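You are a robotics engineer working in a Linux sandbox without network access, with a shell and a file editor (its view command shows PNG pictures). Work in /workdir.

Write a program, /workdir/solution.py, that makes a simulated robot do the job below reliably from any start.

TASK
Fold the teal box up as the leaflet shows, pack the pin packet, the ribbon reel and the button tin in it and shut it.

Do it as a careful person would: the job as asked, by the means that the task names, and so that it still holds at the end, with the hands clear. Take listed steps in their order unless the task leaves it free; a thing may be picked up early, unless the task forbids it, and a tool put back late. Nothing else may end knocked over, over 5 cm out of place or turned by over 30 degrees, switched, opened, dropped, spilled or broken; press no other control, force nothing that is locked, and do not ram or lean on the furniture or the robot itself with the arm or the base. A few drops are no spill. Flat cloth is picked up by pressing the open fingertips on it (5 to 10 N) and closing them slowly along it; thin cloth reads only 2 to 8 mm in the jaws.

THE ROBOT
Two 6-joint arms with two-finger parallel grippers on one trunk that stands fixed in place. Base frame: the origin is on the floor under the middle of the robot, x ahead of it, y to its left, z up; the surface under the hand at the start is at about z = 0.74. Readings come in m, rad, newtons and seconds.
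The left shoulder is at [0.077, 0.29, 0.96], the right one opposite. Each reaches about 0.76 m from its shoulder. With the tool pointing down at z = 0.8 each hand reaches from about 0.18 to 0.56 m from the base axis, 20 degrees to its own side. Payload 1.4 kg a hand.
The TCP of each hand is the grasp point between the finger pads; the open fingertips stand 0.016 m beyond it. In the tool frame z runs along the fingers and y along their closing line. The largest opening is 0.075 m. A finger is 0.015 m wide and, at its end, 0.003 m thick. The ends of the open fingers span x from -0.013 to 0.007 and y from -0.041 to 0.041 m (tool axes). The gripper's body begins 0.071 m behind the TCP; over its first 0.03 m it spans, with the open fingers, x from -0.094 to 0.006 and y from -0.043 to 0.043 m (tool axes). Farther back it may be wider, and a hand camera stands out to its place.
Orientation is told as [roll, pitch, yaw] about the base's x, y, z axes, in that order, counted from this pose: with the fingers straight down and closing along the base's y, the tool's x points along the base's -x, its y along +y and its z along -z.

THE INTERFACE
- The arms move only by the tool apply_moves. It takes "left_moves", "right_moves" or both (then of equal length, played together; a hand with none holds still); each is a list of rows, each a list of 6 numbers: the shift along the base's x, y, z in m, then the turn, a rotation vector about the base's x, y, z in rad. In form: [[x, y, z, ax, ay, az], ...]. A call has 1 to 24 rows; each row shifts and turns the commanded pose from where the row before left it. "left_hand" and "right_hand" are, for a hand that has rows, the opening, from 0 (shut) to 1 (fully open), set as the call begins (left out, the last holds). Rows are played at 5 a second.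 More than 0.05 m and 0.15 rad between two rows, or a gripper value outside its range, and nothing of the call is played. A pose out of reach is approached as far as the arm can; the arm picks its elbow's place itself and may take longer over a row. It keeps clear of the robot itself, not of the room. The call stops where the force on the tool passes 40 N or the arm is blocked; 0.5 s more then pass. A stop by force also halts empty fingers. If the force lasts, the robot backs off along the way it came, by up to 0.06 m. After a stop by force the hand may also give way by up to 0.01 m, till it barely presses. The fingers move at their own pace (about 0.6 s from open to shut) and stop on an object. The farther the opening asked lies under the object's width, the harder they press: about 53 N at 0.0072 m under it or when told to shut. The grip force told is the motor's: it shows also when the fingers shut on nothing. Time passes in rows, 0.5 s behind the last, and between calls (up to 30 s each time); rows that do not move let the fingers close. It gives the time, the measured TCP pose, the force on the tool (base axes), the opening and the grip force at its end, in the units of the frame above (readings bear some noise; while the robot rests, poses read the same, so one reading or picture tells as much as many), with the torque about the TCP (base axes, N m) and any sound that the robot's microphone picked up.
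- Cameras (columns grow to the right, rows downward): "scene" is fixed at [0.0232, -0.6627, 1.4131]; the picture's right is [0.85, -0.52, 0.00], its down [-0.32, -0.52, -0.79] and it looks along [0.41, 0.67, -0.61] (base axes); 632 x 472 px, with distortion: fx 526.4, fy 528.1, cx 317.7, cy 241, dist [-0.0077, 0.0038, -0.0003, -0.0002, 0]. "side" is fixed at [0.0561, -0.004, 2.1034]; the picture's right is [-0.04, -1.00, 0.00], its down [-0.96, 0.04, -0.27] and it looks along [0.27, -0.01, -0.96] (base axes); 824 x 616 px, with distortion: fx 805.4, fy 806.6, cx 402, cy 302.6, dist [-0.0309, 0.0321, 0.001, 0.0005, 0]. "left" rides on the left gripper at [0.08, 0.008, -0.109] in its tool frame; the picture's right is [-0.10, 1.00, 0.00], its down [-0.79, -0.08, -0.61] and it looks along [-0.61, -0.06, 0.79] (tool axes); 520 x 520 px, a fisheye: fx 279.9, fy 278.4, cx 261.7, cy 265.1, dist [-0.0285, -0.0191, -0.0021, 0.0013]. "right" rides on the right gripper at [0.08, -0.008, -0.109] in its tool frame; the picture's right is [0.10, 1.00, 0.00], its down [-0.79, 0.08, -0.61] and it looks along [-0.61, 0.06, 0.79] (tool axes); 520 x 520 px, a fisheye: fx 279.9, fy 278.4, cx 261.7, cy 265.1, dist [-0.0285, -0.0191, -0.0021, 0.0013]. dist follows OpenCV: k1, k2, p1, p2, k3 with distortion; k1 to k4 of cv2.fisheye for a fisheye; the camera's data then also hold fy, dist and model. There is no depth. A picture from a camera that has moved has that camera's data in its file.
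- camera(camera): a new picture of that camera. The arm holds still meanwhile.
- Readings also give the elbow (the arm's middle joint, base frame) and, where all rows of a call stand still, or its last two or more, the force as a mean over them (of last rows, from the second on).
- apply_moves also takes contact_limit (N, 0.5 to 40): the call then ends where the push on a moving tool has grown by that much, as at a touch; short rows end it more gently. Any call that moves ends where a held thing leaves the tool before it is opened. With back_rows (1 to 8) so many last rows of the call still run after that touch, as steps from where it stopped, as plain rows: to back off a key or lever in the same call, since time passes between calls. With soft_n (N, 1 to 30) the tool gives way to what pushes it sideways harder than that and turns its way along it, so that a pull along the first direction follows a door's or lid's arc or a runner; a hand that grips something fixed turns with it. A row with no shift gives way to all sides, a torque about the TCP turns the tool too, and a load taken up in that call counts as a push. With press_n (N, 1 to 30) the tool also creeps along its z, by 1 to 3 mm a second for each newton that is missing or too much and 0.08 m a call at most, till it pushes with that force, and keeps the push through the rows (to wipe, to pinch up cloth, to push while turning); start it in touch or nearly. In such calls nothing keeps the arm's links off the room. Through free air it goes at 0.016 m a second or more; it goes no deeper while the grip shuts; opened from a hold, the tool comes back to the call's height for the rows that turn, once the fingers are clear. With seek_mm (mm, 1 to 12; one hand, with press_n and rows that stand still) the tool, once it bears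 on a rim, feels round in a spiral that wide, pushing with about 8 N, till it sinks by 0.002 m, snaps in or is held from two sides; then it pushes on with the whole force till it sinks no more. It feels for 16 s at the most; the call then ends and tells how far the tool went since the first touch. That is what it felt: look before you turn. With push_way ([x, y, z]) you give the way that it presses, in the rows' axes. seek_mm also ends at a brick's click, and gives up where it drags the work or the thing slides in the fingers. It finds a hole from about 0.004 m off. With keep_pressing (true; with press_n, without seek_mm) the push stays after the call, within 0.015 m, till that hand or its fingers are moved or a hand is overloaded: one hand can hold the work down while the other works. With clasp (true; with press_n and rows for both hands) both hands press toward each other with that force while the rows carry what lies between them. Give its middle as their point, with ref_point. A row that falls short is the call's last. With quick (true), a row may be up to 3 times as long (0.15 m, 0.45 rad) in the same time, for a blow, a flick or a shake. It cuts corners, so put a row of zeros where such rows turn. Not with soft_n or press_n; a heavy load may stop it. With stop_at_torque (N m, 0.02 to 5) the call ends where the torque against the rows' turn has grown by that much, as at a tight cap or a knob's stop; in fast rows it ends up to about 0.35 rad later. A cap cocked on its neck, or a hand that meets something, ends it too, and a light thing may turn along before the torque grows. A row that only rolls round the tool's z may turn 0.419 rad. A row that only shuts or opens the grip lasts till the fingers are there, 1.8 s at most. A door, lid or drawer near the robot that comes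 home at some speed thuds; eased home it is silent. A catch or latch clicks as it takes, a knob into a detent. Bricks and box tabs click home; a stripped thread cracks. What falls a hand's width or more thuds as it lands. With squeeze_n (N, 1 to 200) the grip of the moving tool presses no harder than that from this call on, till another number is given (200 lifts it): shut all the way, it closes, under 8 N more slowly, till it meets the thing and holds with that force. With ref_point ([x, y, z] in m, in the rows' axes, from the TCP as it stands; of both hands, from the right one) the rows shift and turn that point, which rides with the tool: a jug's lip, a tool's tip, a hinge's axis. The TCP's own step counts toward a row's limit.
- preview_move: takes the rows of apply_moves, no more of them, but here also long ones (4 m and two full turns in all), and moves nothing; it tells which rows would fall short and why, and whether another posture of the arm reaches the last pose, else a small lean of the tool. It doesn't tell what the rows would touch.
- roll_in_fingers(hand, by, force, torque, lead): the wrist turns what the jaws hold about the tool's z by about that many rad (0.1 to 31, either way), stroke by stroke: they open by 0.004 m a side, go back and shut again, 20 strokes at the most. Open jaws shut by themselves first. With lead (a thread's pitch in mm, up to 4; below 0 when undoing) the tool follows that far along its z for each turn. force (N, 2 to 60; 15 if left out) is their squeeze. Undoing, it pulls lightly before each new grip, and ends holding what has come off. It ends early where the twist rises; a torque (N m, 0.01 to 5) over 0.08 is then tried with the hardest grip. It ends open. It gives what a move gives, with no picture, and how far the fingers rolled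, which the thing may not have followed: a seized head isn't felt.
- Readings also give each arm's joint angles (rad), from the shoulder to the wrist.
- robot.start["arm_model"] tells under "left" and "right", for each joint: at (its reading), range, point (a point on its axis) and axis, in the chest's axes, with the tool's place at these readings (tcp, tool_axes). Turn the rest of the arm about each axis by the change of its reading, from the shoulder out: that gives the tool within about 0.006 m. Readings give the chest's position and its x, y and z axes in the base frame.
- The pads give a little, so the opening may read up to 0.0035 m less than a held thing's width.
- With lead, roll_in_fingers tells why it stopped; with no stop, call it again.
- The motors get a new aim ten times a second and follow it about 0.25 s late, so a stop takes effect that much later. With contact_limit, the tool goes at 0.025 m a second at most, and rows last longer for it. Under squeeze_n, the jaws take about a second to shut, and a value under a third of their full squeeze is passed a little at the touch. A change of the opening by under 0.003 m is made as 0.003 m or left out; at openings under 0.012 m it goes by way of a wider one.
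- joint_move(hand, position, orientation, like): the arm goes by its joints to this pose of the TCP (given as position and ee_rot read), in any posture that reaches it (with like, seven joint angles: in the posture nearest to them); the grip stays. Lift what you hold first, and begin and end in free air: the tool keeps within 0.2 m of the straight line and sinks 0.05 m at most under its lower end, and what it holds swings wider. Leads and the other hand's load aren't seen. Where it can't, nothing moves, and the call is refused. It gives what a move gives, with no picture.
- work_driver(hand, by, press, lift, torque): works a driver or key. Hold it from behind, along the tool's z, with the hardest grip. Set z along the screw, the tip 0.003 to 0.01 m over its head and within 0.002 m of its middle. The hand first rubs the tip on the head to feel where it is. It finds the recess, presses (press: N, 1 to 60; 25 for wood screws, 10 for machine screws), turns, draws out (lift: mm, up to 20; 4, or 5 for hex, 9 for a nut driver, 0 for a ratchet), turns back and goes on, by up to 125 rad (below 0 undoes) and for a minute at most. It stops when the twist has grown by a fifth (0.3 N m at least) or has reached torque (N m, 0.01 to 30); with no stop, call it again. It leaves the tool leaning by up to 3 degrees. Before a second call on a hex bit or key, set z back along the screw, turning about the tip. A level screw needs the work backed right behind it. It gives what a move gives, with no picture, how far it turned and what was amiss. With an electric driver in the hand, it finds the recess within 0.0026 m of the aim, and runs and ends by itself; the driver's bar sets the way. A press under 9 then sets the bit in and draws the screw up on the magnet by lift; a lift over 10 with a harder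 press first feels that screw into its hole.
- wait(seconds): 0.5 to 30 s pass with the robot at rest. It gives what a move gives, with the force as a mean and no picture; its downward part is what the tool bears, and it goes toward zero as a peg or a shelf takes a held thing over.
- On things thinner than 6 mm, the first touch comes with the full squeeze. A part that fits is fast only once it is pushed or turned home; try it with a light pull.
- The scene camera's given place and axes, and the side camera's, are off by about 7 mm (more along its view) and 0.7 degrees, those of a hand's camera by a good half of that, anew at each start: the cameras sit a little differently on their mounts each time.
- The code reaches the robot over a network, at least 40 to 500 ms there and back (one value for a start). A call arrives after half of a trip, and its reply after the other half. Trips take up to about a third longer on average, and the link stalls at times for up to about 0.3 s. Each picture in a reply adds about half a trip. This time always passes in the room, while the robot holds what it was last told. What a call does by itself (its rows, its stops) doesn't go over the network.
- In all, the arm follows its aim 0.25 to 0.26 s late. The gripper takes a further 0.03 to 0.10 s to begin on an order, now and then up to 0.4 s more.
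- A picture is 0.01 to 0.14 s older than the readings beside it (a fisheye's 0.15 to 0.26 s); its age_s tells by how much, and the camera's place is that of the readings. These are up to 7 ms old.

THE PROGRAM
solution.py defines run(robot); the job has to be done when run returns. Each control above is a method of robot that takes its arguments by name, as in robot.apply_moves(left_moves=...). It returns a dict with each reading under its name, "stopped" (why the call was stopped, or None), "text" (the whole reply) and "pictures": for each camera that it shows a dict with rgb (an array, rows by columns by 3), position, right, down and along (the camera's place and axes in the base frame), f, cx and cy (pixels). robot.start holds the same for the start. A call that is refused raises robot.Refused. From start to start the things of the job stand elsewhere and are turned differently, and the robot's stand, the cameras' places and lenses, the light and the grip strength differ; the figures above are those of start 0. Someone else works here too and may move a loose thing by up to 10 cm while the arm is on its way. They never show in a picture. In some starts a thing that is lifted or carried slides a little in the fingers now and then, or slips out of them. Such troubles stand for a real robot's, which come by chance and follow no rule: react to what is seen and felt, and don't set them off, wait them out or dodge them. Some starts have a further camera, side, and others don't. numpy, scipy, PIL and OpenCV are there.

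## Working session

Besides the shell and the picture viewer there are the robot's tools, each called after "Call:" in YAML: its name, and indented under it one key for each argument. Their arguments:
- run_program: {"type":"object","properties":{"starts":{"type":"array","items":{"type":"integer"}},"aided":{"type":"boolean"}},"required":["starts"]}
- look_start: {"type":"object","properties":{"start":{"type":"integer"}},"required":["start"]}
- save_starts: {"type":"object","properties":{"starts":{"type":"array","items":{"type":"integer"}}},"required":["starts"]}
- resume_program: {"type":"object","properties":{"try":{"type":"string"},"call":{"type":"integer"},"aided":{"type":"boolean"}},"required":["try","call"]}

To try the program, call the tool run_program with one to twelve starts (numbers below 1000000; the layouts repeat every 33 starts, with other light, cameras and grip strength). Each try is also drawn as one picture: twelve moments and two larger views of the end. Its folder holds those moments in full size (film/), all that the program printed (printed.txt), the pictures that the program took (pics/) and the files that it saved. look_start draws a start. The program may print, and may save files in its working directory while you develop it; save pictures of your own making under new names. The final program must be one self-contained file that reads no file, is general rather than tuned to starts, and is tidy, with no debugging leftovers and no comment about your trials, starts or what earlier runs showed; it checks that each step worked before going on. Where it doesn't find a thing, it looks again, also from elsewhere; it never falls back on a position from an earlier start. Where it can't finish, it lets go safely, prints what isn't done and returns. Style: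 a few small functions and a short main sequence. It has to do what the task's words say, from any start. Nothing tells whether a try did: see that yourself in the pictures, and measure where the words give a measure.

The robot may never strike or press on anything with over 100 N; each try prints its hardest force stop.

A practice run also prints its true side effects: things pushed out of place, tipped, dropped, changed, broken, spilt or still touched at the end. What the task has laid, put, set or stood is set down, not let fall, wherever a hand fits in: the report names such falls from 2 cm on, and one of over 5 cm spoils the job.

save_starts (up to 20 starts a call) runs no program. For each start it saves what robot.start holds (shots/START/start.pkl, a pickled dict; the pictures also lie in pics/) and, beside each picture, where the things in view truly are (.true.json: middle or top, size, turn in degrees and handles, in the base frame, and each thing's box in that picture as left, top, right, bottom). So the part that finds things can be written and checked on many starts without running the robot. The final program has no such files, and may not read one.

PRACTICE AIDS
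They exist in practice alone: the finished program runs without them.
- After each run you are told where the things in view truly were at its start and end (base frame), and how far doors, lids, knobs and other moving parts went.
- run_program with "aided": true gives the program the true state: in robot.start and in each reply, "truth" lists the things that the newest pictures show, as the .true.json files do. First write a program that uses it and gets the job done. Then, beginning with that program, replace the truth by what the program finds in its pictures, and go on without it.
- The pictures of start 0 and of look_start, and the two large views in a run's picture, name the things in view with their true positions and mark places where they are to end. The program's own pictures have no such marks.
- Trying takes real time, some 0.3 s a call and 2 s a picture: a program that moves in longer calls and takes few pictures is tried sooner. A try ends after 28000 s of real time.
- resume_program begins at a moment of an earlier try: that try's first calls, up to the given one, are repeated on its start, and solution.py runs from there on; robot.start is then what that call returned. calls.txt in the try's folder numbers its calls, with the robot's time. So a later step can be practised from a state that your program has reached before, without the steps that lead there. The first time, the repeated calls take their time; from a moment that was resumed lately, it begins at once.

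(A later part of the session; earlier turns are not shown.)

```bash
cd /workdir; wc -l src/*.py dev/*.py solution.py; cat src/a_base.py src/b_arm.py
```

```text
   65 src/a_base.py
  207 src/b_arm.py
   81 src/c_cam.py
  183 src/d_box.py
   23 dev/avg.py
   47 dev/avg2.py
   15 dev/cam.py
   28 dev/dry.py
   62 dev/fing.py
   70 dev/flatfit.py
   19 dev/fr.py
   31 dev/geo.py
   40 dev/kin.py
   17 dev/kp.py
   80 dev/lib.py
  247 dev/ops.py
   15 dev/plan.py
   16 dev/prev.py
   15 dev/prev2.py
   22 dev/reach.py
   14 dev/sheet.py
   11 dev/summ.py
   10 dev/t1.py
   20 dev/trays.py
   33 solution.py
 1371 total
import cv2
import numpy as np
from scipy.ndimage import map_coordinates
from scipy.optimize import least_squares
from scipy.spatial.transform import Rotation

# Lengths are in mm, hinge angles in degrees, joint angles in rad, poses are 4 x 4 matrices.
HANDS = ("left", "right")
TABLE = 740.0
X, Y, Z = np.eye(3)
DOWN = np.diag([-1.0, 1.0, -1.0])


class Trouble(Exception):
    """A step that could not be done."""


# ---------------------------------------------------------------- geometry

def turn(vector):
    return cv2.Rodrigues(np.asarray(vector, float))[0]


def turn_of(rotation):
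    return Rotation.from_matrix(rotation).as_rotvec()


def spin(axis, degrees):
    return turn(np.asarray(axis, float) * np.radians(degrees))


def pose(position=(0, 0, 0), rotation=np.eye(3)):
    out = np.eye(4)
    out[:3, :3], out[:3, 3] = rotation, position
    return out


def about(point, rotation):
    return pose(point - rotation @ point, rotation)


def inverse(frame):
    return pose(-frame[:3, :3].T @ frame[:3, 3], frame[:3, :3].T)


def carry(frame, points):
    return np.asarray(points, float) @ frame[:3, :3].T + frame[:3, 3]


def unit(vector):
    return np.asarray(vector, float) / np.maximum(np.linalg.norm(vector, axis=-1, keepdims=True), 1e-9)


def between(a, b, share):
    return pose(a[:3, 3] + share * (b[:3, 3] - a[:3, 3]),
                turn(share * turn_of(b[:3, :3] @ a[:3, :3].T)) @ a[:3, :3])


def step_between(a, b):
    return np.r_[b[:3, 3] - a[:3, 3], turn_of(b[:3, :3] @ a[:3, :3].T)]


def nudged(frame, step):
    return pose(frame[:3, 3] + step[:3], turn(step[3:]) @ frame[:3, :3])


# ---------------------------------------------------------------- arms

LIMITS = np.array([[-2.5, -1.536, 0.035, -1.536, -1.536, -2.059], [2.5, 2.059, 3.054, 1.536, 1.536, 2.059]])
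AXES = np.array([Z, Y, Y, Y, X, Z])
LINKS = np.array([(20, 0, 0), (0, 0, 264), (-60, 0, 245), (0, 0, 74), (0, 0, 0), (44, 0, 166.3)])
STIFFNESS = 1000 * np.array([80.0, 80, 80, 10, 10, 10])   # N mm / rad
FRICTION = np.array([7.0, 21, 16, 15, 16, 15]) / 1000     # rad that a joint trails its command
OPEN = 75.0
TIP = np.array([0, 0, 16.0])
# Balls (x, y, z, radius) round a hand, in its tool frame.
HAND_BALLS = np.array([(x, y, -78, 27) for x in (-18, -70) for y in (-38, 0, 38)] + [
    (-44, 0, -125, 40), (-44, 0, -170, 42), (35, 0, -118, 22), (80, 0, -118, 28), (-24, 0, -40, 30), (-8, 0, -12, 15)])


def pushing(tool, force, at=TIP, torque=(0, 0, 0)):
    """A stop of a route where the tool's point at pushes with a force."""
    return tool, np.r_[force, np.cross(tool[:3, :3] @ at, force) + torque]


def hand_at(point, along, closing, at=TIP):
    """The tool pose that has its point at there, with the fingers along one way and closing along another."""
    z = unit(along)
    y = unit(closing - z * (z @ closing))
    rotation = np.c_[np.cross(y, z), y, z]
    return pose(point - rotation @ at, rotation)


class Arm:
    """Kinematics of one arm, with what is known of its friction and of its reading's error."""

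    def __init__(self, name, start):
        self.name = name
        self.base = 1000 * np.array(start["chest position"]) + (60, 300 if name == "left" else -300, 0)
        self.error, self.mount = np.zeros(6), None
        self.read(start)
        self.begin_at(self.joints)

    def begin_at(self, joints):
        self.aim, self.sent, self.command = joints.copy(), joints.copy(), self.forward(joints)
        self.way, self.load, self.trail = np.zeros(6), np.zeros(6), np.array([FRICTION, -FRICTION])

    def read(self, reply):
        rotation = Rotation.from_euler("xyz", reply[self.name + "_ee_rot"]).as_matrix() @ DOWN
        self.joints = self.solve(pose(1000 * np.array(reply[self.name + "_position"]), rotation))[0]
        self.gap = 1000 * reply[self.name + "_finger_gap"]
        self.force = np.array(reply[self.name + "_wrist_force"])

    def chain(self, joints):
        """The point and the axis of each joint, and the tool's pose."""
        points, axes, rotation = [self.base], [], np.eye(3)
        for axis, link, angle in zip(AXES, LINKS, joints):
            axes.append(rotation @ axis)
            rotation = rotation @ turn(axis * angle)
            points.append(points[-1] + rotation @ link)
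        return np.array(points[:-1]), np.array(axes), pose(points[-1], rotation)

    def forward(self, joints):
        return self.chain(joints)[2]

    def solve(self, tool):
        """Joint angles for a tool pose, and how far (rad) they keep from their limits."""
        x, y, z = carry(tool, -LINKS[5]) - self.base
        swivel = np.arctan2(y, x)
        wrist = turn(-swivel * Z) @ tool[:3, :3]
        pitch = np.arctan2(wrist[0, 2], wrist[2, 2]) % (2 * np.pi)
        out, up = np.hypot(x, y) - LINKS[0, 0] - LINKS[3, 2] * np.sin(pitch), z - LINKS[3, 2] * np.cos(pitch)
        upper, fore = np.linalg.norm(LINKS[1:3], axis=1)
        stretch = (out ** 2 + up ** 2 - upper ** 2 - fore ** 2) / (2 * upper * fore)
        bend = np.arccos(np.clip(stretch, -1, 1))
        shoulder = np.arctan2(out, up) - np.arctan2(fore * np.sin(bend), upper + fore * np.cos(bend))
        elbow = bend - np.arctan2(LINKS[2, 0], LINKS[2, 2])
        joints = np.array([swivel, shoulder, elbow, pitch - shoulder - elbow,
                           -np.arcsin(np.clip(wrist[1, 2], -1, 1)), np.arctan2(wrist[1, 0], wrist[1, 1])])
        return joints, min((joints - LIMITS[0]).min(), (LIMITS[1] - joints).min(), 2 * (0.98 - stretch))

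    def balls(self, joints):
        points, _, tool = self.chain(joints)
        return np.r_[np.c_[carry(tool, HAND_BALLS[:, :3]), HAND_BALLS[:, 3]],
                     np.c_[np.linspace(points[2], points[3], 6), [42] * 6]]

    def room(self, stops):
        """How far (rad, or their like) a route keeps from the joints' ends and from the robot's stand."""
        least = np.inf
        for stop in stops:
            joints, room = self.solve(stop[0] if isinstance(stop, tuple) else stop)
            balls = self.balls(joints)
            x, y, z = (balls[:, :3] - self.base).T
            stand = np.linalg.norm(np.maximum([x - 115, np.abs(balls[:, 1]) - 435, z + 48], 0), axis=0)
            column = np.hypot(np.hypot(x, y), np.maximum(z - 80, 0)) - 65
            least = min(least, room, ((np.minimum(stand, column) - balls[:, 3]).min() - 8) / 150)
        return least

    def where(self):
        return self.forward(self.joints + self.error)

    def goal(self):
        return self.forward(self.aim + self.error)

    def row(self, target, load):
        """The row that brings the tool to a true pose, where it exerts load (force, torque about the TCP)."""
        true, room = self.solve(target)
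        if room < -0.02:
            raise Trouble(f"the {self.name} hand cannot reach {target[:3, 3].round()}")
        aim = true - self.error
        self.way = np.clip(self.way + (aim - self.aim) / 0.001, -1, 1)
        self.aim, self.load = aim, load
        points, axes, _ = self.chain(true)
        torque = np.cross(axes, target[:3, 3] - points) @ load[:3] + axes @ load[3:]
        lead = np.where(self.way > 0, self.trail[0], self.trail[1]) * np.abs(self.way)
        bend = torque / STIFFNESS
        bend /= max(1, np.linalg.norm(bend @ axes) / 0.29, np.linalg.norm(bend @ np.cross(axes, target[:3, 3] - points)) / 112)
        self.sent = np.clip(aim + lead + bend, LIMITS[0] + 0.01, LIMITS[1] - 0.01)
        command = self.forward(self.sent)
        step, self.command = step_between(self.command, command), command
        return step * [0.001, 0.001, 0.001, 1, 1, 1]

    def learn_friction(self, before):
        moved = self.joints - before
        for side, ran in enumerate([(moved > 0.004) & (self.way > 0.99), (moved < -0.004) & (self.way < -0.99)]):
            change = np.clip(self.sent - self.joints - self.trail[side], -0.008, 0.008)
            self.trail[side] += 0.4 * change * ran

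    def line(self, stops, speed=15.0):
        """Rows along straight lines through stops, each a pose or a (pose, load); speed is in mm a row."""
        here, load, path = self.goal(), self.load, []
        for stop in stops:
            target, push = stop if isinstance(stop, tuple) else (stop, np.zeros(6))
            step = step_between(here, target)
            count = 1 + int(max(np.linalg.norm(step[:3]), 150 * np.linalg.norm(step[3:]),
                                3 * np.linalg.norm((push - load)[:3])) / speed)
            path += [(between(here, target, k / count), load + (push - load) * k / count)
                     for k in range(1, count + 1)]
            here, load = target, push
        return path

    def swing(self, target):
        """Rows through free air that turn each joint evenly, and never sink under the lower end."""
        first, last = self.aim + self.error, self.solve(target)[0]
        floor = min(self.goal()[2, 3], target[2, 3])
        count = 2 + int(max(np.abs(last - first).max() / 0.13, np.linalg.norm((target - self.goal())[:3, 3]) / 40))
        tools = [self.forward(joints) for joints in np.linspace(first, last, count)[1:]]
        raised = [pose(max(0, floor - tool[2, 3]) * Z) @ tool for tool in tools]
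        return [(high if self.solve(high)[1] > 0 else tool, np.zeros(6)) for tool, high in zip(tools, raised)]


def clearance(these, those):
    return (np.linalg.norm(these[:, None, :3] - those[:, :3], axis=-1) - these[:, 3:] - those[:, 3]).min()


class Rig:
    """Both arms and the cameras."""

    def __init__(self, robot):
        self.robot = robot
        self.arms = {name: Arm(name, robot.start) for name in HANDS}
        self.heard = ""

    def take_in(self, reply):
        self.reply = reply
        for arm in self.arms.values():
            arm.read(reply)

    def play(self, paths, gaps=None, rest=0, free=False, **options):
        """Run lists of (pose, load), one a row, on one or both hands."""
        count = max(len(path) for path in paths.values())
        before = {name: self.arms[name].joints for name in paths}
        rows = []
        for index in range(count):
            steps = {name: self.arms[name].row(*path[min(index, len(path) - 1)]) for name, path in paths.items()}
            parts = 1 + int(max(max(np.linalg.norm(s[:3]) / 0.048, np.linalg.norm(s[3:]) / 0.145)
                                for s in steps.values()))
            rows += [{name: (step / parts).tolist() for name, step in steps.items()}] * parts
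        rows += [{name: [0.0] * 6 for name in paths}] * rest
        options.update({name + "_hand": gap / OPEN for name, gap in (gaps or {}).items()})
        for first in range(0, len(rows), 24):
            moves = {name + "_moves": [row[name] for row in rows[first:first + 24]] for name in paths}
            self.take_in(self.robot.apply_moves(**moves, **options))
            if self.reply["stopped"] or "out of reach" in self.reply["text"]:
                for name in paths:
                    self.arms[name].begin_at(self.arms[name].joints)
                raise Trouble("a move was cut short: " + str(self.reply["stopped"] or "out of reach"))
        if free:
            for name in paths:
                self.arms[name].learn_friction(before[name])

    def move(self, name, *stops, speed=15.0, gap=None, **options):
        self.play({name: self.arms[name].line(stops, speed)}, None if gap is None else {name: gap}, **options)

    def swing(self, name, target, gap=None):
        self.play({name: self.arms[name].swing(target)}, None if gap is None else {name: gap}, rest=1, free=True)

    def settle(self, name, target=None, within=1.0, tries=3):
        """Creep to a pose in free air till the readings agree with it."""
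        arm = self.arms[name]
        target = arm.goal() if target is None else target
        for _ in range(tries):
            off = step_between(arm.where(), target)
            if np.linalg.norm(off[:3]) < within and np.linalg.norm(off[3:]) < 0.02:
                return
            short, arm.aim = arm.sent - arm.joints, arm.joints.copy()
            for side, stuck in enumerate([short > arm.trail[0], short < arm.trail[1]]):
                arm.trail[side] += np.clip(short - arm.trail[side], -0.008, 0.008) * stuck
            self.move(name, target, speed=6, rest=1, free=True)

    def picture(self, camera):
        return self.robot.camera(camera=camera)["pictures"][camera]
```

```bash
cd /workdir; cat dev/ops.py
```

```text
from lib import *
def up(T,d=80): return pose(d*Z)@T
def lean(toward,deg): return unit(np.r_[toward[:2],0])*np.sin(np.radians(deg))+Z*np.cos(np.radians(deg))
def holder(arm,p,deg=35,az=0):
    d=spin(Z,az)@unit((arm.base-p)*[1,1,0]);return hand_at(p,-lean(d,deg),np.cross(Z,d)*-1,at=(2,0,16))
def scoop_stops(E,sg):
    c=(-5,-37.5*sg,16);F=-E[:3,0]
    def sc(x,z,lam,sig=0,gam=0):
        r=spin(Y,lam)@spin(Z,gam*sg)@spin(X,sig*sg)
        return E@hand_at(np.array([x,0,z]),r@-Z,r@-X*sg,at=c)
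    P=lambda T,dn,f:pushing(T,dn*Z+f*F,c)
    return sc,[[sc(5.4,5,4.5,0,14),P(sc(5.4,0,4.5,0,14),-2,0)],[P(sc(0,0,4.5,0,14),-2,6),P(sc(-1.6,18,4.5,0,14),.5,5)],
      [P(sc(-1.6,18,4.5,30,14),.5,5),P(sc(-.6,18,4.5,30,-10),.5,5),P(sc(-.6,18,30,28,-5),.5,4),P(sc(-2.6,17,50,15),.5,3),P(sc(-15.6,14,55),.5,1)]]
def edge_frame(box,n,along):
    H=box.hinge(n);w=OUTLINES[n][:,1].max();p=carry(H,[along,w,0]);p[2]=TABLE
    return pose(p,np.c_[H[:3,1],np.cross(Z,H[:3,1]),Z])
def room(arm,stops): return arm.room(stops)
def grip(box,n,phi,along,d,sg,psi=0):
    P=box.bent({n:phi}).panels()[n];a=np.array([np.sin(np.radians(psi)),np.cos(np.radians(psi)),0])
    return P@hand_at(np.array([along,d,0]),-a,Z*sg)
def scoop(rig,h,box,n,along):
    arm=rig.arms[h];E=edge_frame(box,n,along)
    sg=max((1,-1),key=lambda s:room(arm,sum(scoop_stops(E,s)[1],[])));sc,st=scoop_stops(E,sg);print('sg',sg,room(arm,sum(st,[])))
    rig.swing(h,sc(6,60,4.5,0,14),gap=75);rig.move(h,sc(6,12,4.5,0,14),speed=8,free=True);rig.settle(h);calib(rig,h,box);rig.settle(h,sc(5.4,5,4.5,0,14))
    for s,v in zip(st,(8,5,14)): rig.move(h,*s,speed=v);tell(rig,' scoop',h,E)
    return sg
def walk(E,s,io=8,F=6.,h=18,deg=55):
    "E: frame on the edge, x outward, where the lower finger ends up"
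    def tool(at,x,y,z,gam,lam,io):
        r=spin(Y,-io)@spin(Z,gam*s)@spin(X,lam*s)
        return E@hand_at(np.array([x,y*s,z]),r@-Z,r@Y,at=np.array(at)*[1,s,1])
    A=np.array([6,38.8,16.]);B=np.array([6,-37.5,19.-h]);Bt=np.array([0,-37.5,16.]);inw=-E[:3,0]
    def P(at,x,y,z,gam,lam,io,f,up=0.3): return pushing(tool(at,x,y,z,gam,lam,io),f*inw+up*Z,at*[1,s,1])
    lam=np.degrees(np.arcsin((h-3)/77))
    return dict(hover=lambda z:tool(A,7,74,z,8,-3,io),
      down=[P(A,7,74,0,8,-3,io,0,-2)],push=[P(A,0,74,0,8,-3,io,F,-2)],
      lift=[P(A,-1,74,h,8,lam,io,F)],
      over=[P(A,-1,74,h,0,lam,io,F),P(B,-1,0,h,0,lam,io,F),P(B,-1,0,h,-8,lam,io,F)],
      roll=[P(B,-1,0,h,-8,34,0,F-1)],
      yaw=[P(B,-1,0,h,g,34+g/9,0,F-2) for g in (15,40,65,90)],
      under=[P(Bt,-18,0,10,90,deg,0,1)])
def boot(robot):
    rig=Rig(Spy(robot));RIGS.append(rig)
    for k in HANDS: rig.arms[k].mount=find_mount(View(robot.start['pictures'][k]),k)[0]
    return rig,Box(truth(robot.start)[0][:3])
def hold2(B,p,toward,deg):
    "open fingers, both tips down, leaning toward (box frame)"
    d=unit(toward);return B@hand_at(np.array(p,float),-lean(d,deg),np.cross(d,Z),at=(6,0,16))
def shut(rig,h,gap=0,**o): rig.play({h:[(rig.arms[h].goal(),rig.arms[h].load)]},{h:gap},**o)
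def pivot(box,n,beta): return box.panels()[n]@inverse(box.bent({n:beta}).panels()[n])
def back(T,d): return T@pose([0,0,-d])
PARK={'left':pose([250,200,960],DOWN),'right':pose([250,-400,960],DOWN)}
def easiest(arm,options): return max(options,key=lambda st:room(arm,st))
def carry_box(rig,box,goal,n,along=0,phi=88,mid=None):
    h='right';arm=rig.arms[h];pts=[box.place]+([np.array(mid)] if mid else [])+[np.array(goal,float)]
    way=[Box(p,box.angles) for a,b in zip(pts,pts[1:]) for p in np.linspace(a,b,7)]
    st=easiest(arm,[[grip(b,n,phi,along,20,sg) for b in way] for sg in (1,-1)])
    rig.swing(h,up(st[0],60),gap=40);rig.move(h,st[0],speed=12);shut(rig,h)
    rig.move(h,*[up(T,3) for T in st],st[-1],speed=25,rest=1);shut(rig,h,35);rig.move(h,up(st[-1],70))
def ear_grip(box,n,eps,sg,side=86):
    P=box.bent({PANELS[n][0]:side,n:eps}).panels()[n];s=-np.sign(P[2,0])
    return P@hand_at(np.array([3*s,42,0]),X*s,Z*sg),P[:3,0]
def fold_ear(rig,box,n,top=150,wait=0):
    h='right';arm=rig.arms[h];a=box.angles[n]
    reach=lambda sg:next((e-5 for e in range(int(a),top+5,5) if arm.solve(ear_grip(box,n,e,sg)[0])[1]<0.05),top)
    sg=max((1,-1),key=reach);b=reach(sg);G=lambda e:ear_grip(box,n,e,sg)
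    rig.swing(h,up(G(a)[0],60),gap=30);rig.move(h,G(a)[0],speed=12);shut(rig,h);g=arm.gap
    arc=lambda a,b,m:[pushing(G(e)[0],np.zeros(3),torque=m*G(e)[1]) for e in np.linspace(a,b,9)]
    rig.move(h,*arc(a,b,230),speed=25,rest=2);tell(rig,f'{n} to {b} gap {g:.1f}')
    if wait: rig.robot.wait(seconds=wait)
    rig.move(h,*arc(b,b*0.58,20),speed=25);shut(rig,h,25);rig.move(h,up(arm.goal(),60));tell(rig,' free')
    return tbox(rig,box,{n:b*0.55})
def press_on(rig,box,p,deg,F=12,h='left'):
    L=rig.arms[h];w=carry(box.frame(),[p[0],p[1],3]);d=unit((L.base-w)*[1,1,0]);T=hold2(np.eye(4),w,d,deg)
    rig.swing(h,up(T,70),gap=75);rig.move(h,T,pushing(T,-F*Z,(6,0,16)),speed=12)
def leave(rig,h='left'):
    L=rig.arms[h];rig.move(h,up(back(L.goal(),30),50));rig.swing(h,PARK[h])
def scoop2(rig,box,n,T,mid=0,cal=True,deg=55):
    h='right';arm=rig.arms[h]
    def opt(s): return walk(edge_frame(box,n,mid+37*s),s,deg=deg)
    s=max((1,-1),key=lambda s:room(arm,sum([v for k,v in opt(s).items() if k!='hover'],[])));w=opt(s)
    rig.swing(h,w['hover'](70),gap=75);rig.move(h,w['hover'](12),free=True,speed=12);rig.settle(h)
    if cal: calib(rig,h,box)
    rig.settle(h,w['hover'](5))
    for k,v in ((('down','push'),7),(('lift','over'),6),(('roll','yaw','under'),14)):
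        rig.move(h,*sum([w[j] for j in k],[]),speed=v);tell(rig,' '+k[-1])
    rig.move(h,T(s),gap=12,speed=12);shut(rig,h);tell(rig,f'scooped s{s}',h,box.frame())
    return s
def slim_hold(rig,box,p,deg,F=12,h='left',flip=1):
    L=rig.arms[h];w=carry(box.frame(),[p[0],p[1],3]);d=unit((L.base-w)*[1,1,0]);T=hand_at(w,-lean(d,deg),d*flip)
    rig.swing(h,up(T,80),gap=0);rig.move(h,T,pushing(T,-F*Z),speed=12)

def sweeper(B,y,z,lam,gap,sg,f=(0,0)):
    "tip of the inner finger at y,z of the box; lam leans the wrist to the front"
    r=spin(X,lam);at=np.array([0,(gap/2+1.3)*sg,16.]);T=B@hand_at(np.array([0,y,z]),r@-Z,r@Y*sg,at=at)
    return pushing(T,B[:3,:3]@np.r_[0,f],at)
def polar(c,r,th): return np.array(c)+r*np.array([-np.cos(np.radians(th)),np.sin(np.radians(th))]),np.array([np.sin(np.radians(th)),np.cos(np.radians(th))])
def resync(rig,h,T):
    arm=rig.arms[h];q=arm.solve(T)[0]-arm.error;C=arm.forward(q)
    if not os.environ.get('DRY'): rig.take_in(rig.robot.joint_move(hand=h,position=(C[:3,3]/1000).tolist(),orientation=Rotation.from_matrix(C[:3,:3]@DOWN).as_euler('xyz').tolist()))
    arm.begin_at(q)
def hold_ear(rig,box,e=100,deg=40,F=8,h='left'):
    L=rig.arms[h];n='left back ear'
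    def G(e,side):
        P=box.bent({'left side':side,n:e}).panels()[n];p=carry(P,[0,35,0]);p[2]=TABLE+27+35*np.sin(np.radians(90-side))
        d=unit(-P[:3,1]*[1,1,0]);return hand_at(p,-lean(d,deg),np.cross(d,Z))
    T=G(e,box.angles['left side']);A=pose(G(box.angles[n],box.angles['left side'])[:3,3],T[:3,:3])
    rig.swing(h,up(A,50),gap=75);rig.settle(h);calib(rig,h,box);rig.move(h,up(A,40),A,gap=45,speed=12);shut(rig,h)
    rig.move(h,pushing(G(e,91),-F*Z),speed=8,rest=2)
def roller(B,p,lam,f,x=45,gap=65,roll=28,yaw=-10,s=-1):
    "lower finger's corner at p=(y,z); camera outward; lam leans outward"
    R=spin(X,lam)@spin(Z,yaw*s)@spin(Y,-roll*s)@np.c_[-Y,-X,-Z]
    F=np.r_[0,f];at=np.array([6. if f[0]<0 else -5.,s*(gap/2+1.35),16])
    return pushing(B@pose(np.r_[x,p]-R@at,R),B[:3,:3]@F,at)
def roll_path(B,a):
    c0=(-76.6,1.35);c1=(-76.6,44.5)
    def S(c,r,th,lam,F): p,nv=polar(c,r,th);return roller(B,p-1.35*nv,lam,F*nv if np.isscalar(F) else F)
    return [[S(c0,78,a-22,40,0)]+[S(c0,78,t,40-(t-a)/4,2.5) for t in np.linspace(a,90,4)],
        [S(c1,37,112,25,(6.5,-2)),S(c1,37,125,15,(6,-3))],[S(c1,37,137,8,(5,-4)),S(c1,36,150,0,(3,-5))],[S(c1,36,165,0,(1,-6)),roller(B,(-44,48),0,(0,-7))],
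        [roller(B,(-47,36),-4,(-3,-7))],[roller(B,(-52,28),-4,(-7,-6))],[roller(B,(-68.5,24),-4,(-12,-2))],[roller(B,(-68.5,14),-4,(-12,-8))],[roller(B,(-68.5,10),-4,(-12,-14))]]
def clamp_pose(E,sg,d,g,alpha,z=2.7,dn=0,lift=0,psi=0):
    "E on the edge; the pin's tip d inside the edge; alpha rolls the outer finger up"
    R=spin(X,psi)@spin(Y,-alpha)@np.c_[np.cross(X*sg,-Z),X*sg,-Z];at=np.array([0,-sg*(g/2+1.35),16])
    T=E@pose(np.array([-d,0,z])-R@at,R)
    return pushing(T,-dn*Z,at,torque=-E[:3,1]*lift*g)
def clamp_lift(rig,h,box,n,along=0,top=35,sq=12,dn=12,hook=None):
    arm=rig.arms[h];E=edge_frame(box,n,along);w=OUTLINES[n][:,1].max()
    sg=max((1,-1),key=lambda s:room(arm,[clamp_pose(E,s,71,75,a) for a in (0,top)]+[clamp_pose(E,s,71,75,0,60)]))
    C=lambda *a,**k:clamp_pose(E,sg,*a,**k)
    rig.swing(h,C(71,75,-3,60)[0],gap=75);rig.move(h,C(71,75,-3,15),free=True,speed=12);rig.settle(h);calib(rig,h,box);rig.settle(h,C(71,75,-3,8)[0])
    rig.move(h,C(71,75,-3),C(71,75,-3,dn=dn),speed=8,rest=1);tell(rig,' down',h,E)
    rig.move(h,C(71,70,-3,dn=dn),gap=0,squeeze_n=sq,rest=4);tell(rig,' shut',h,E);print('   grip',rig.reply.get(h+'_grasp_force'))
    g=70
    for a in (6,14,24,top):
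        rig.move(h,C(71,g,a,dn=dn,lift=5.5),speed=10,rest=1);g=max(arm.gap,50);tell(rig,f' roll{a}',h,E)
    rig.move(h,C(71,g,top*.55,dn=3),speed=20);rig.move(h,C(71,g,top*.55,5),gap=75,squeeze_n=200);rig.move(h,C(71,75,10,60));tell(rig,' free',h,E)
def clamp(H,sg,d,g,alpha,z=0,dn=0,outer=0,psi=0):
    "H: hinge frame; the pin's pad d inside the crease, z over the card; outer: N that the outer tip presses down"
    R=spin(Y,psi)@spin(X,alpha)@np.c_[np.cross(Y*sg,-Z),Y*sg,-Z];at=np.array([0,-sg*(g/2+1.35),16])
    T=H@pose(np.array([0,-d-1.35,z+1.35])-R@at,R)
    return pushing(T,-dn*Z,at,torque=-H[:3,0]*outer*g*np.cos(np.radians(alpha)))
def stuck(w,d,s,phi):
    "roll and gap of a hand whose outer pad sticks to the panel's edge s above its tip"
    c,n=np.cos(np.radians(phi)),np.sin(np.radians(phi))
    def at(r): return np.array([d+r*c+1.35*n,r*n-1.35*c-1.35])
    K=at(w);a=np.degrees(np.arctan2(K[1],K[0])-np.arcsin(min(1,s/np.linalg.norm(K))))
    if phi<90+a: return a,np.sqrt(K@K-s*s)
    Q=at(w-s);return np.degrees(np.arctan2(Q[1],Q[0])),np.linalg.norm(Q)
def level(rig,h,H,sg,C):
    arm=rig.arms[h]
    for _ in range(3):
        rig.move(h,C(75,-2,dn=17,outer=8.5),speed=14,rest=1)
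        m=inverse(H)@arm.where();c=carry(m,TIP);off=-2.06-np.degrees(np.arcsin(m[2,1]*sg))
        if not os.environ.get('DRY'): arm.error=arm.solve(H@pose(-c[2]*Z)@about(c,spin(X,off))@m)[0]-arm.joints
        print(f'   level dz {-c[2]:.1f} roll {off:.1f} f {arm.force[2]:.0f}')
        if abs(off)<1.5 and abs(c[2])<3: break
def fold2(rig,h,box,n,along=0,top=33,sq=14,dn=18,end=175,hold=0,sp=22,strokes=5):
    arm=rig.arms[h];w=OUTLINES[n][:,1].max()
    H=box.hinge(n)@pose(along*X)
    sg=max((1,-1),key=lambda s:room(arm,[clamp(H,s,75-w,75,a) for a in (0,top)]+[clamp(H,s,71-w,75,0,60)]))
    margin=8
    for k in range(strokes):
        phi=box.angles[n];H=box.hinge(n)@pose(along*X);edge=w*np.cos(np.radians(phi));d=75-margin-edge;s=max(0,w*np.sin(np.radians(phi))-1)
        C=lambda *a,**k:clamp(H,sg,d,*a,**k);say=lambda t:tell(rig,t,h,H)
        if k==0: rig.swing(h,C(75,-2,60)[0],gap=75);rig.move(h,C(75,-2,30),free=True,speed=12);rig.settle(h);calib(rig,h,box)
        rig.settle(h,C(75,-2,8)[0],within=2);rig.move(h,C(75,-2),speed=10)
        level(rig,h,H,sg,C)
        rig.move(h,C(75-margin,-2,dn=dn,outer=2.5),gap=0,squeeze_n=7,rest=4);g0=arm.gap
        if not os.environ.get('DRY'): H=H@pose((g0-75+margin)*Y*0);dd=g0-edge
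        else: dd=d
        way=[(p,)+stuck(w,dd,s,p) for p in np.arange(phi+10,125,12)];way=[x for x in way if x[1]<top and x[0]<100+x[1]]
        rig.move(h,*[C(g,a,dn=dn,outer=-6*np.cos(np.radians(p))) for p,a,g in way],C(way[-1][2]-2,top,dn=dn),speed=sp,gap=0,squeeze_n=sq);say(f' stroke{k} {g0:.0f} {phi:.0f}>{way[-1][0]:.0f}')
        g=arm.gap;through=way[-1][0]>100 and g<45
        if through:
            r=dd*np.sin(np.radians(top))+1
            way=[stuck(r,dd,0,p) for p in np.linspace(90+top,end,4)[1:]]
            rig.move(h,*[C(g,a,dn=dn+4,outer=13) for a,g in way],speed=12,rest=2);say(' press');g=arm.gap
            if hold: rig.robot.wait(seconds=hold)
        rig.move(h,C(g,top,dn=10),speed=25)
        rig.move(h,C(75,top*.7,dn=8),C(75,0,dn=5),C(75,0,60 if through else 10),gap=75,squeeze_n=200,speed=25);look(rig,h);say(' free')
        box=tbox(rig,box,{n:(phi+19)});margin=4
        if through: break
    return box
def wall_grip(box,n,along,sg,depth=22):
    if n=='front': return box.frame()@hand_at(np.array([along,-73.2,depth]),-Z,Y*sg)
    return grip(box,n,88,along,depth,sg)
def carry_to(rig,box,goal,walls=('front','left side','right side'),middle=110):
    h='right';arm=rig.arms[h];goal=np.array(goal,float)
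    off=lambda yaw:np.r_[(spin(Z,yaw)@Y*middle)[:2],0]
    for _ in range(4):
        if np.abs(box.place-goal).max()<12: break
        way=[Box(p-off(p[2]),box.angles) for p in np.linspace(box.place+off(box.place[2]),goal+off(goal[2]),21)]
        def stops(n,al,sg):
            out=[]
            for b in way:
                T=wall_grip(b,n,al,sg)
                if min(arm.solve(T)[1],arm.solve(up(T,60))[1])<0.08 or np.linalg.norm((T[:3,3]-arm.base)[:2])<230: break
                out.append(T)
            return out
        n,al,sg=max(((n,al,sg) for n in walls for al in (0,-25,25) for sg in (1,-1)),key=lambda o:len(stops(*o)));st=stops(n,al,sg);print('carry',n,al,sg,len(st))
        rig.swing(h,up(st[0],60),gap=45);rig.move(h,st[0],speed=12);shut(rig,h)
        rig.move(h,*[up(T,3) for T in st],st[-1],speed=25,rest=1);shut(rig,h,45);rig.move(h,up(st[-1],60));tell(rig,'carried')
        box=tbox(rig,box,place=way[len(st)-1].place)
        k=round((way[len(st)-1].place[2]-box.place[2])/360);box.place[2]+=360*k
    return box
def rim_hold(B,x,y=-64,z=33,deg=44,F=(0,0,0)):
    return pushing(hold2(B,[x,y,z],-Y,deg),B[:3,:3]@F,(6,0,16))
def wing_grip(box,n,b,sg,lam,r=90):
    P=box.bent({'back':b,'lid':0,n:90}).panels();p=carry(P[n],[0,14,0])+P['lid'][:3,1]*(r-71.5);B=box.frame()[:3,:3]
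    return hand_at(p,B@spin(X,lam)@-Z,B@X*sg)
def lid_push(box,b,l,r,lam,sg,F=0,drag=0,x=0):
    P=box.bent({'back':b,'lid':l}).panels()['lid'];B=box.frame()[:3,:3]@spin(Y,22)@spin(X,-lam)
    return pushing(hand_at(carry(P,[x,r,-2.7]),B@-Z,B@Y*sg),F*P[:3,2]+drag*P[:3,1])
def fold3(rig,h,box,n,along=0,top=31,sq=14,dn=18,end=175,hold=0,sp=22,strokes=6,least=0):
    arm=rig.arms[h];w=OUTLINES[n][:,1].max();DRY=os.environ.get('DRY')
    H=box.hinge(n)@pose(along*X)
    sg=max((1,-1),key=lambda s:room(arm,[clamp(H,s,75-w,75,a) for a in (0,top)]+[clamp(H,s,71-w,75,0,60)]))
    for k in range(strokes):
        phi=box.angles[n];H=box.hinge(n)@pose(along*X);edge=w*np.cos(np.radians(phi));margin=7;d=75-margin-edge;s=max(0,w*np.sin(np.radians(phi))-1)
        C=lambda *a,**k:clamp(H,sg,d,*a,**k);say=lambda t:tell(rig,t,h,H)
        if k==0: rig.swing(h,C(75,-2,60)[0],gap=75);rig.move(h,C(75,-2,30),free=True,speed=12);rig.settle(h);calib(rig,h,box)
        rig.settle(h,C(75,-2,8)[0],within=2);rig.move(h,C(75,-2),speed=10)
        level(rig,h,H,sg,C)
        rig.move(h,C(75,-2,dn=13,outer=3));rig.move(h,C(75-margin,-2,dn=13,outer=3),gap=0,squeeze_n=7,rest=3);g0=68 if DRY else arm.gap;dd=g0-edge
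        if phi<15: rig.move(h,C(g0,-2,dn=dn+1,outer=2.5));shut(rig,h,squeeze_n=sq,rest=2);say(f' tight {g0:.1f}')
        way=[(p,)+stuck(w,dd,s,p) for p in np.arange(phi+10,125,12)];way=[x for x in way if x[1]<top and x[0]<100+x[1]]
        rig.move(h,*[C(g,a,dn=dn,outer=-6*np.cos(np.radians(p))) for p,a,g in way],C(way[-1][2]-2,top,dn=dn),speed=sp,gap=least,squeeze_n=sq,rest=1);say(f' stroke{k} {g0:.0f} {phi:.0f}>{way[-1][0]:.0f}')
        g=arm.gap;through=way[-1][0]>100 and g<dd/np.cos(np.radians(top))-3;a=top
        if through and least: rig.robot.wait(seconds=hold)
        elif through:
            r=dd*np.sin(np.radians(top))+1
            way=[stuck(r,dd,0,p) for p in np.linspace(90+top,end,4)[1:]]
            rig.move(h,*[C(g,a,dn=dn+4,outer=13) for a,g in way],speed=12,rest=2);say(' press');g=arm.gap
            if hold: rig.robot.wait(seconds=hold)
            rig.move(h,C(g,top,dn=14),speed=25)
        rig.move(h,C(g+(75-g)*.3,top*.9,dn=15),C(75,top*.6,dn=15),C(75,5,dn=15),gap=75,squeeze_n=200,speed=25)
        pin=carry(inverse(H)@arm.where(),[0,-sg*38.85,16]);H=H@pose([pin[0],pin[1]+d+1.35,0]);say(f' open {pin}')
        rig.move(h,C(75,5),C(75,0,60 if through else 10),speed=20);look(rig,h);say(' free')
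        box=tbox(rig,box,{n:(phi+19)})
        if through: break
    return box

def corner(box,b,l,roll,g,sg,psi=0,r=100,F=2.5,axial=0,off=0):
    "rear finger's tip on the lid at r; roll: front finger lower than the lid's plane"
    P=box.bent({'back':b,'lid':l}).panels()['lid'];R=spin(X,roll)@spin(Y,-psi);at=np.array([0,-sg*g/2,16])
    T=P@hand_at(np.array([0,r,-1.35-off]),R@Z,R@Y*sg,at=at)
    return pushing(T,F*P[:3,2]-axial*P[:3,1],at)
```

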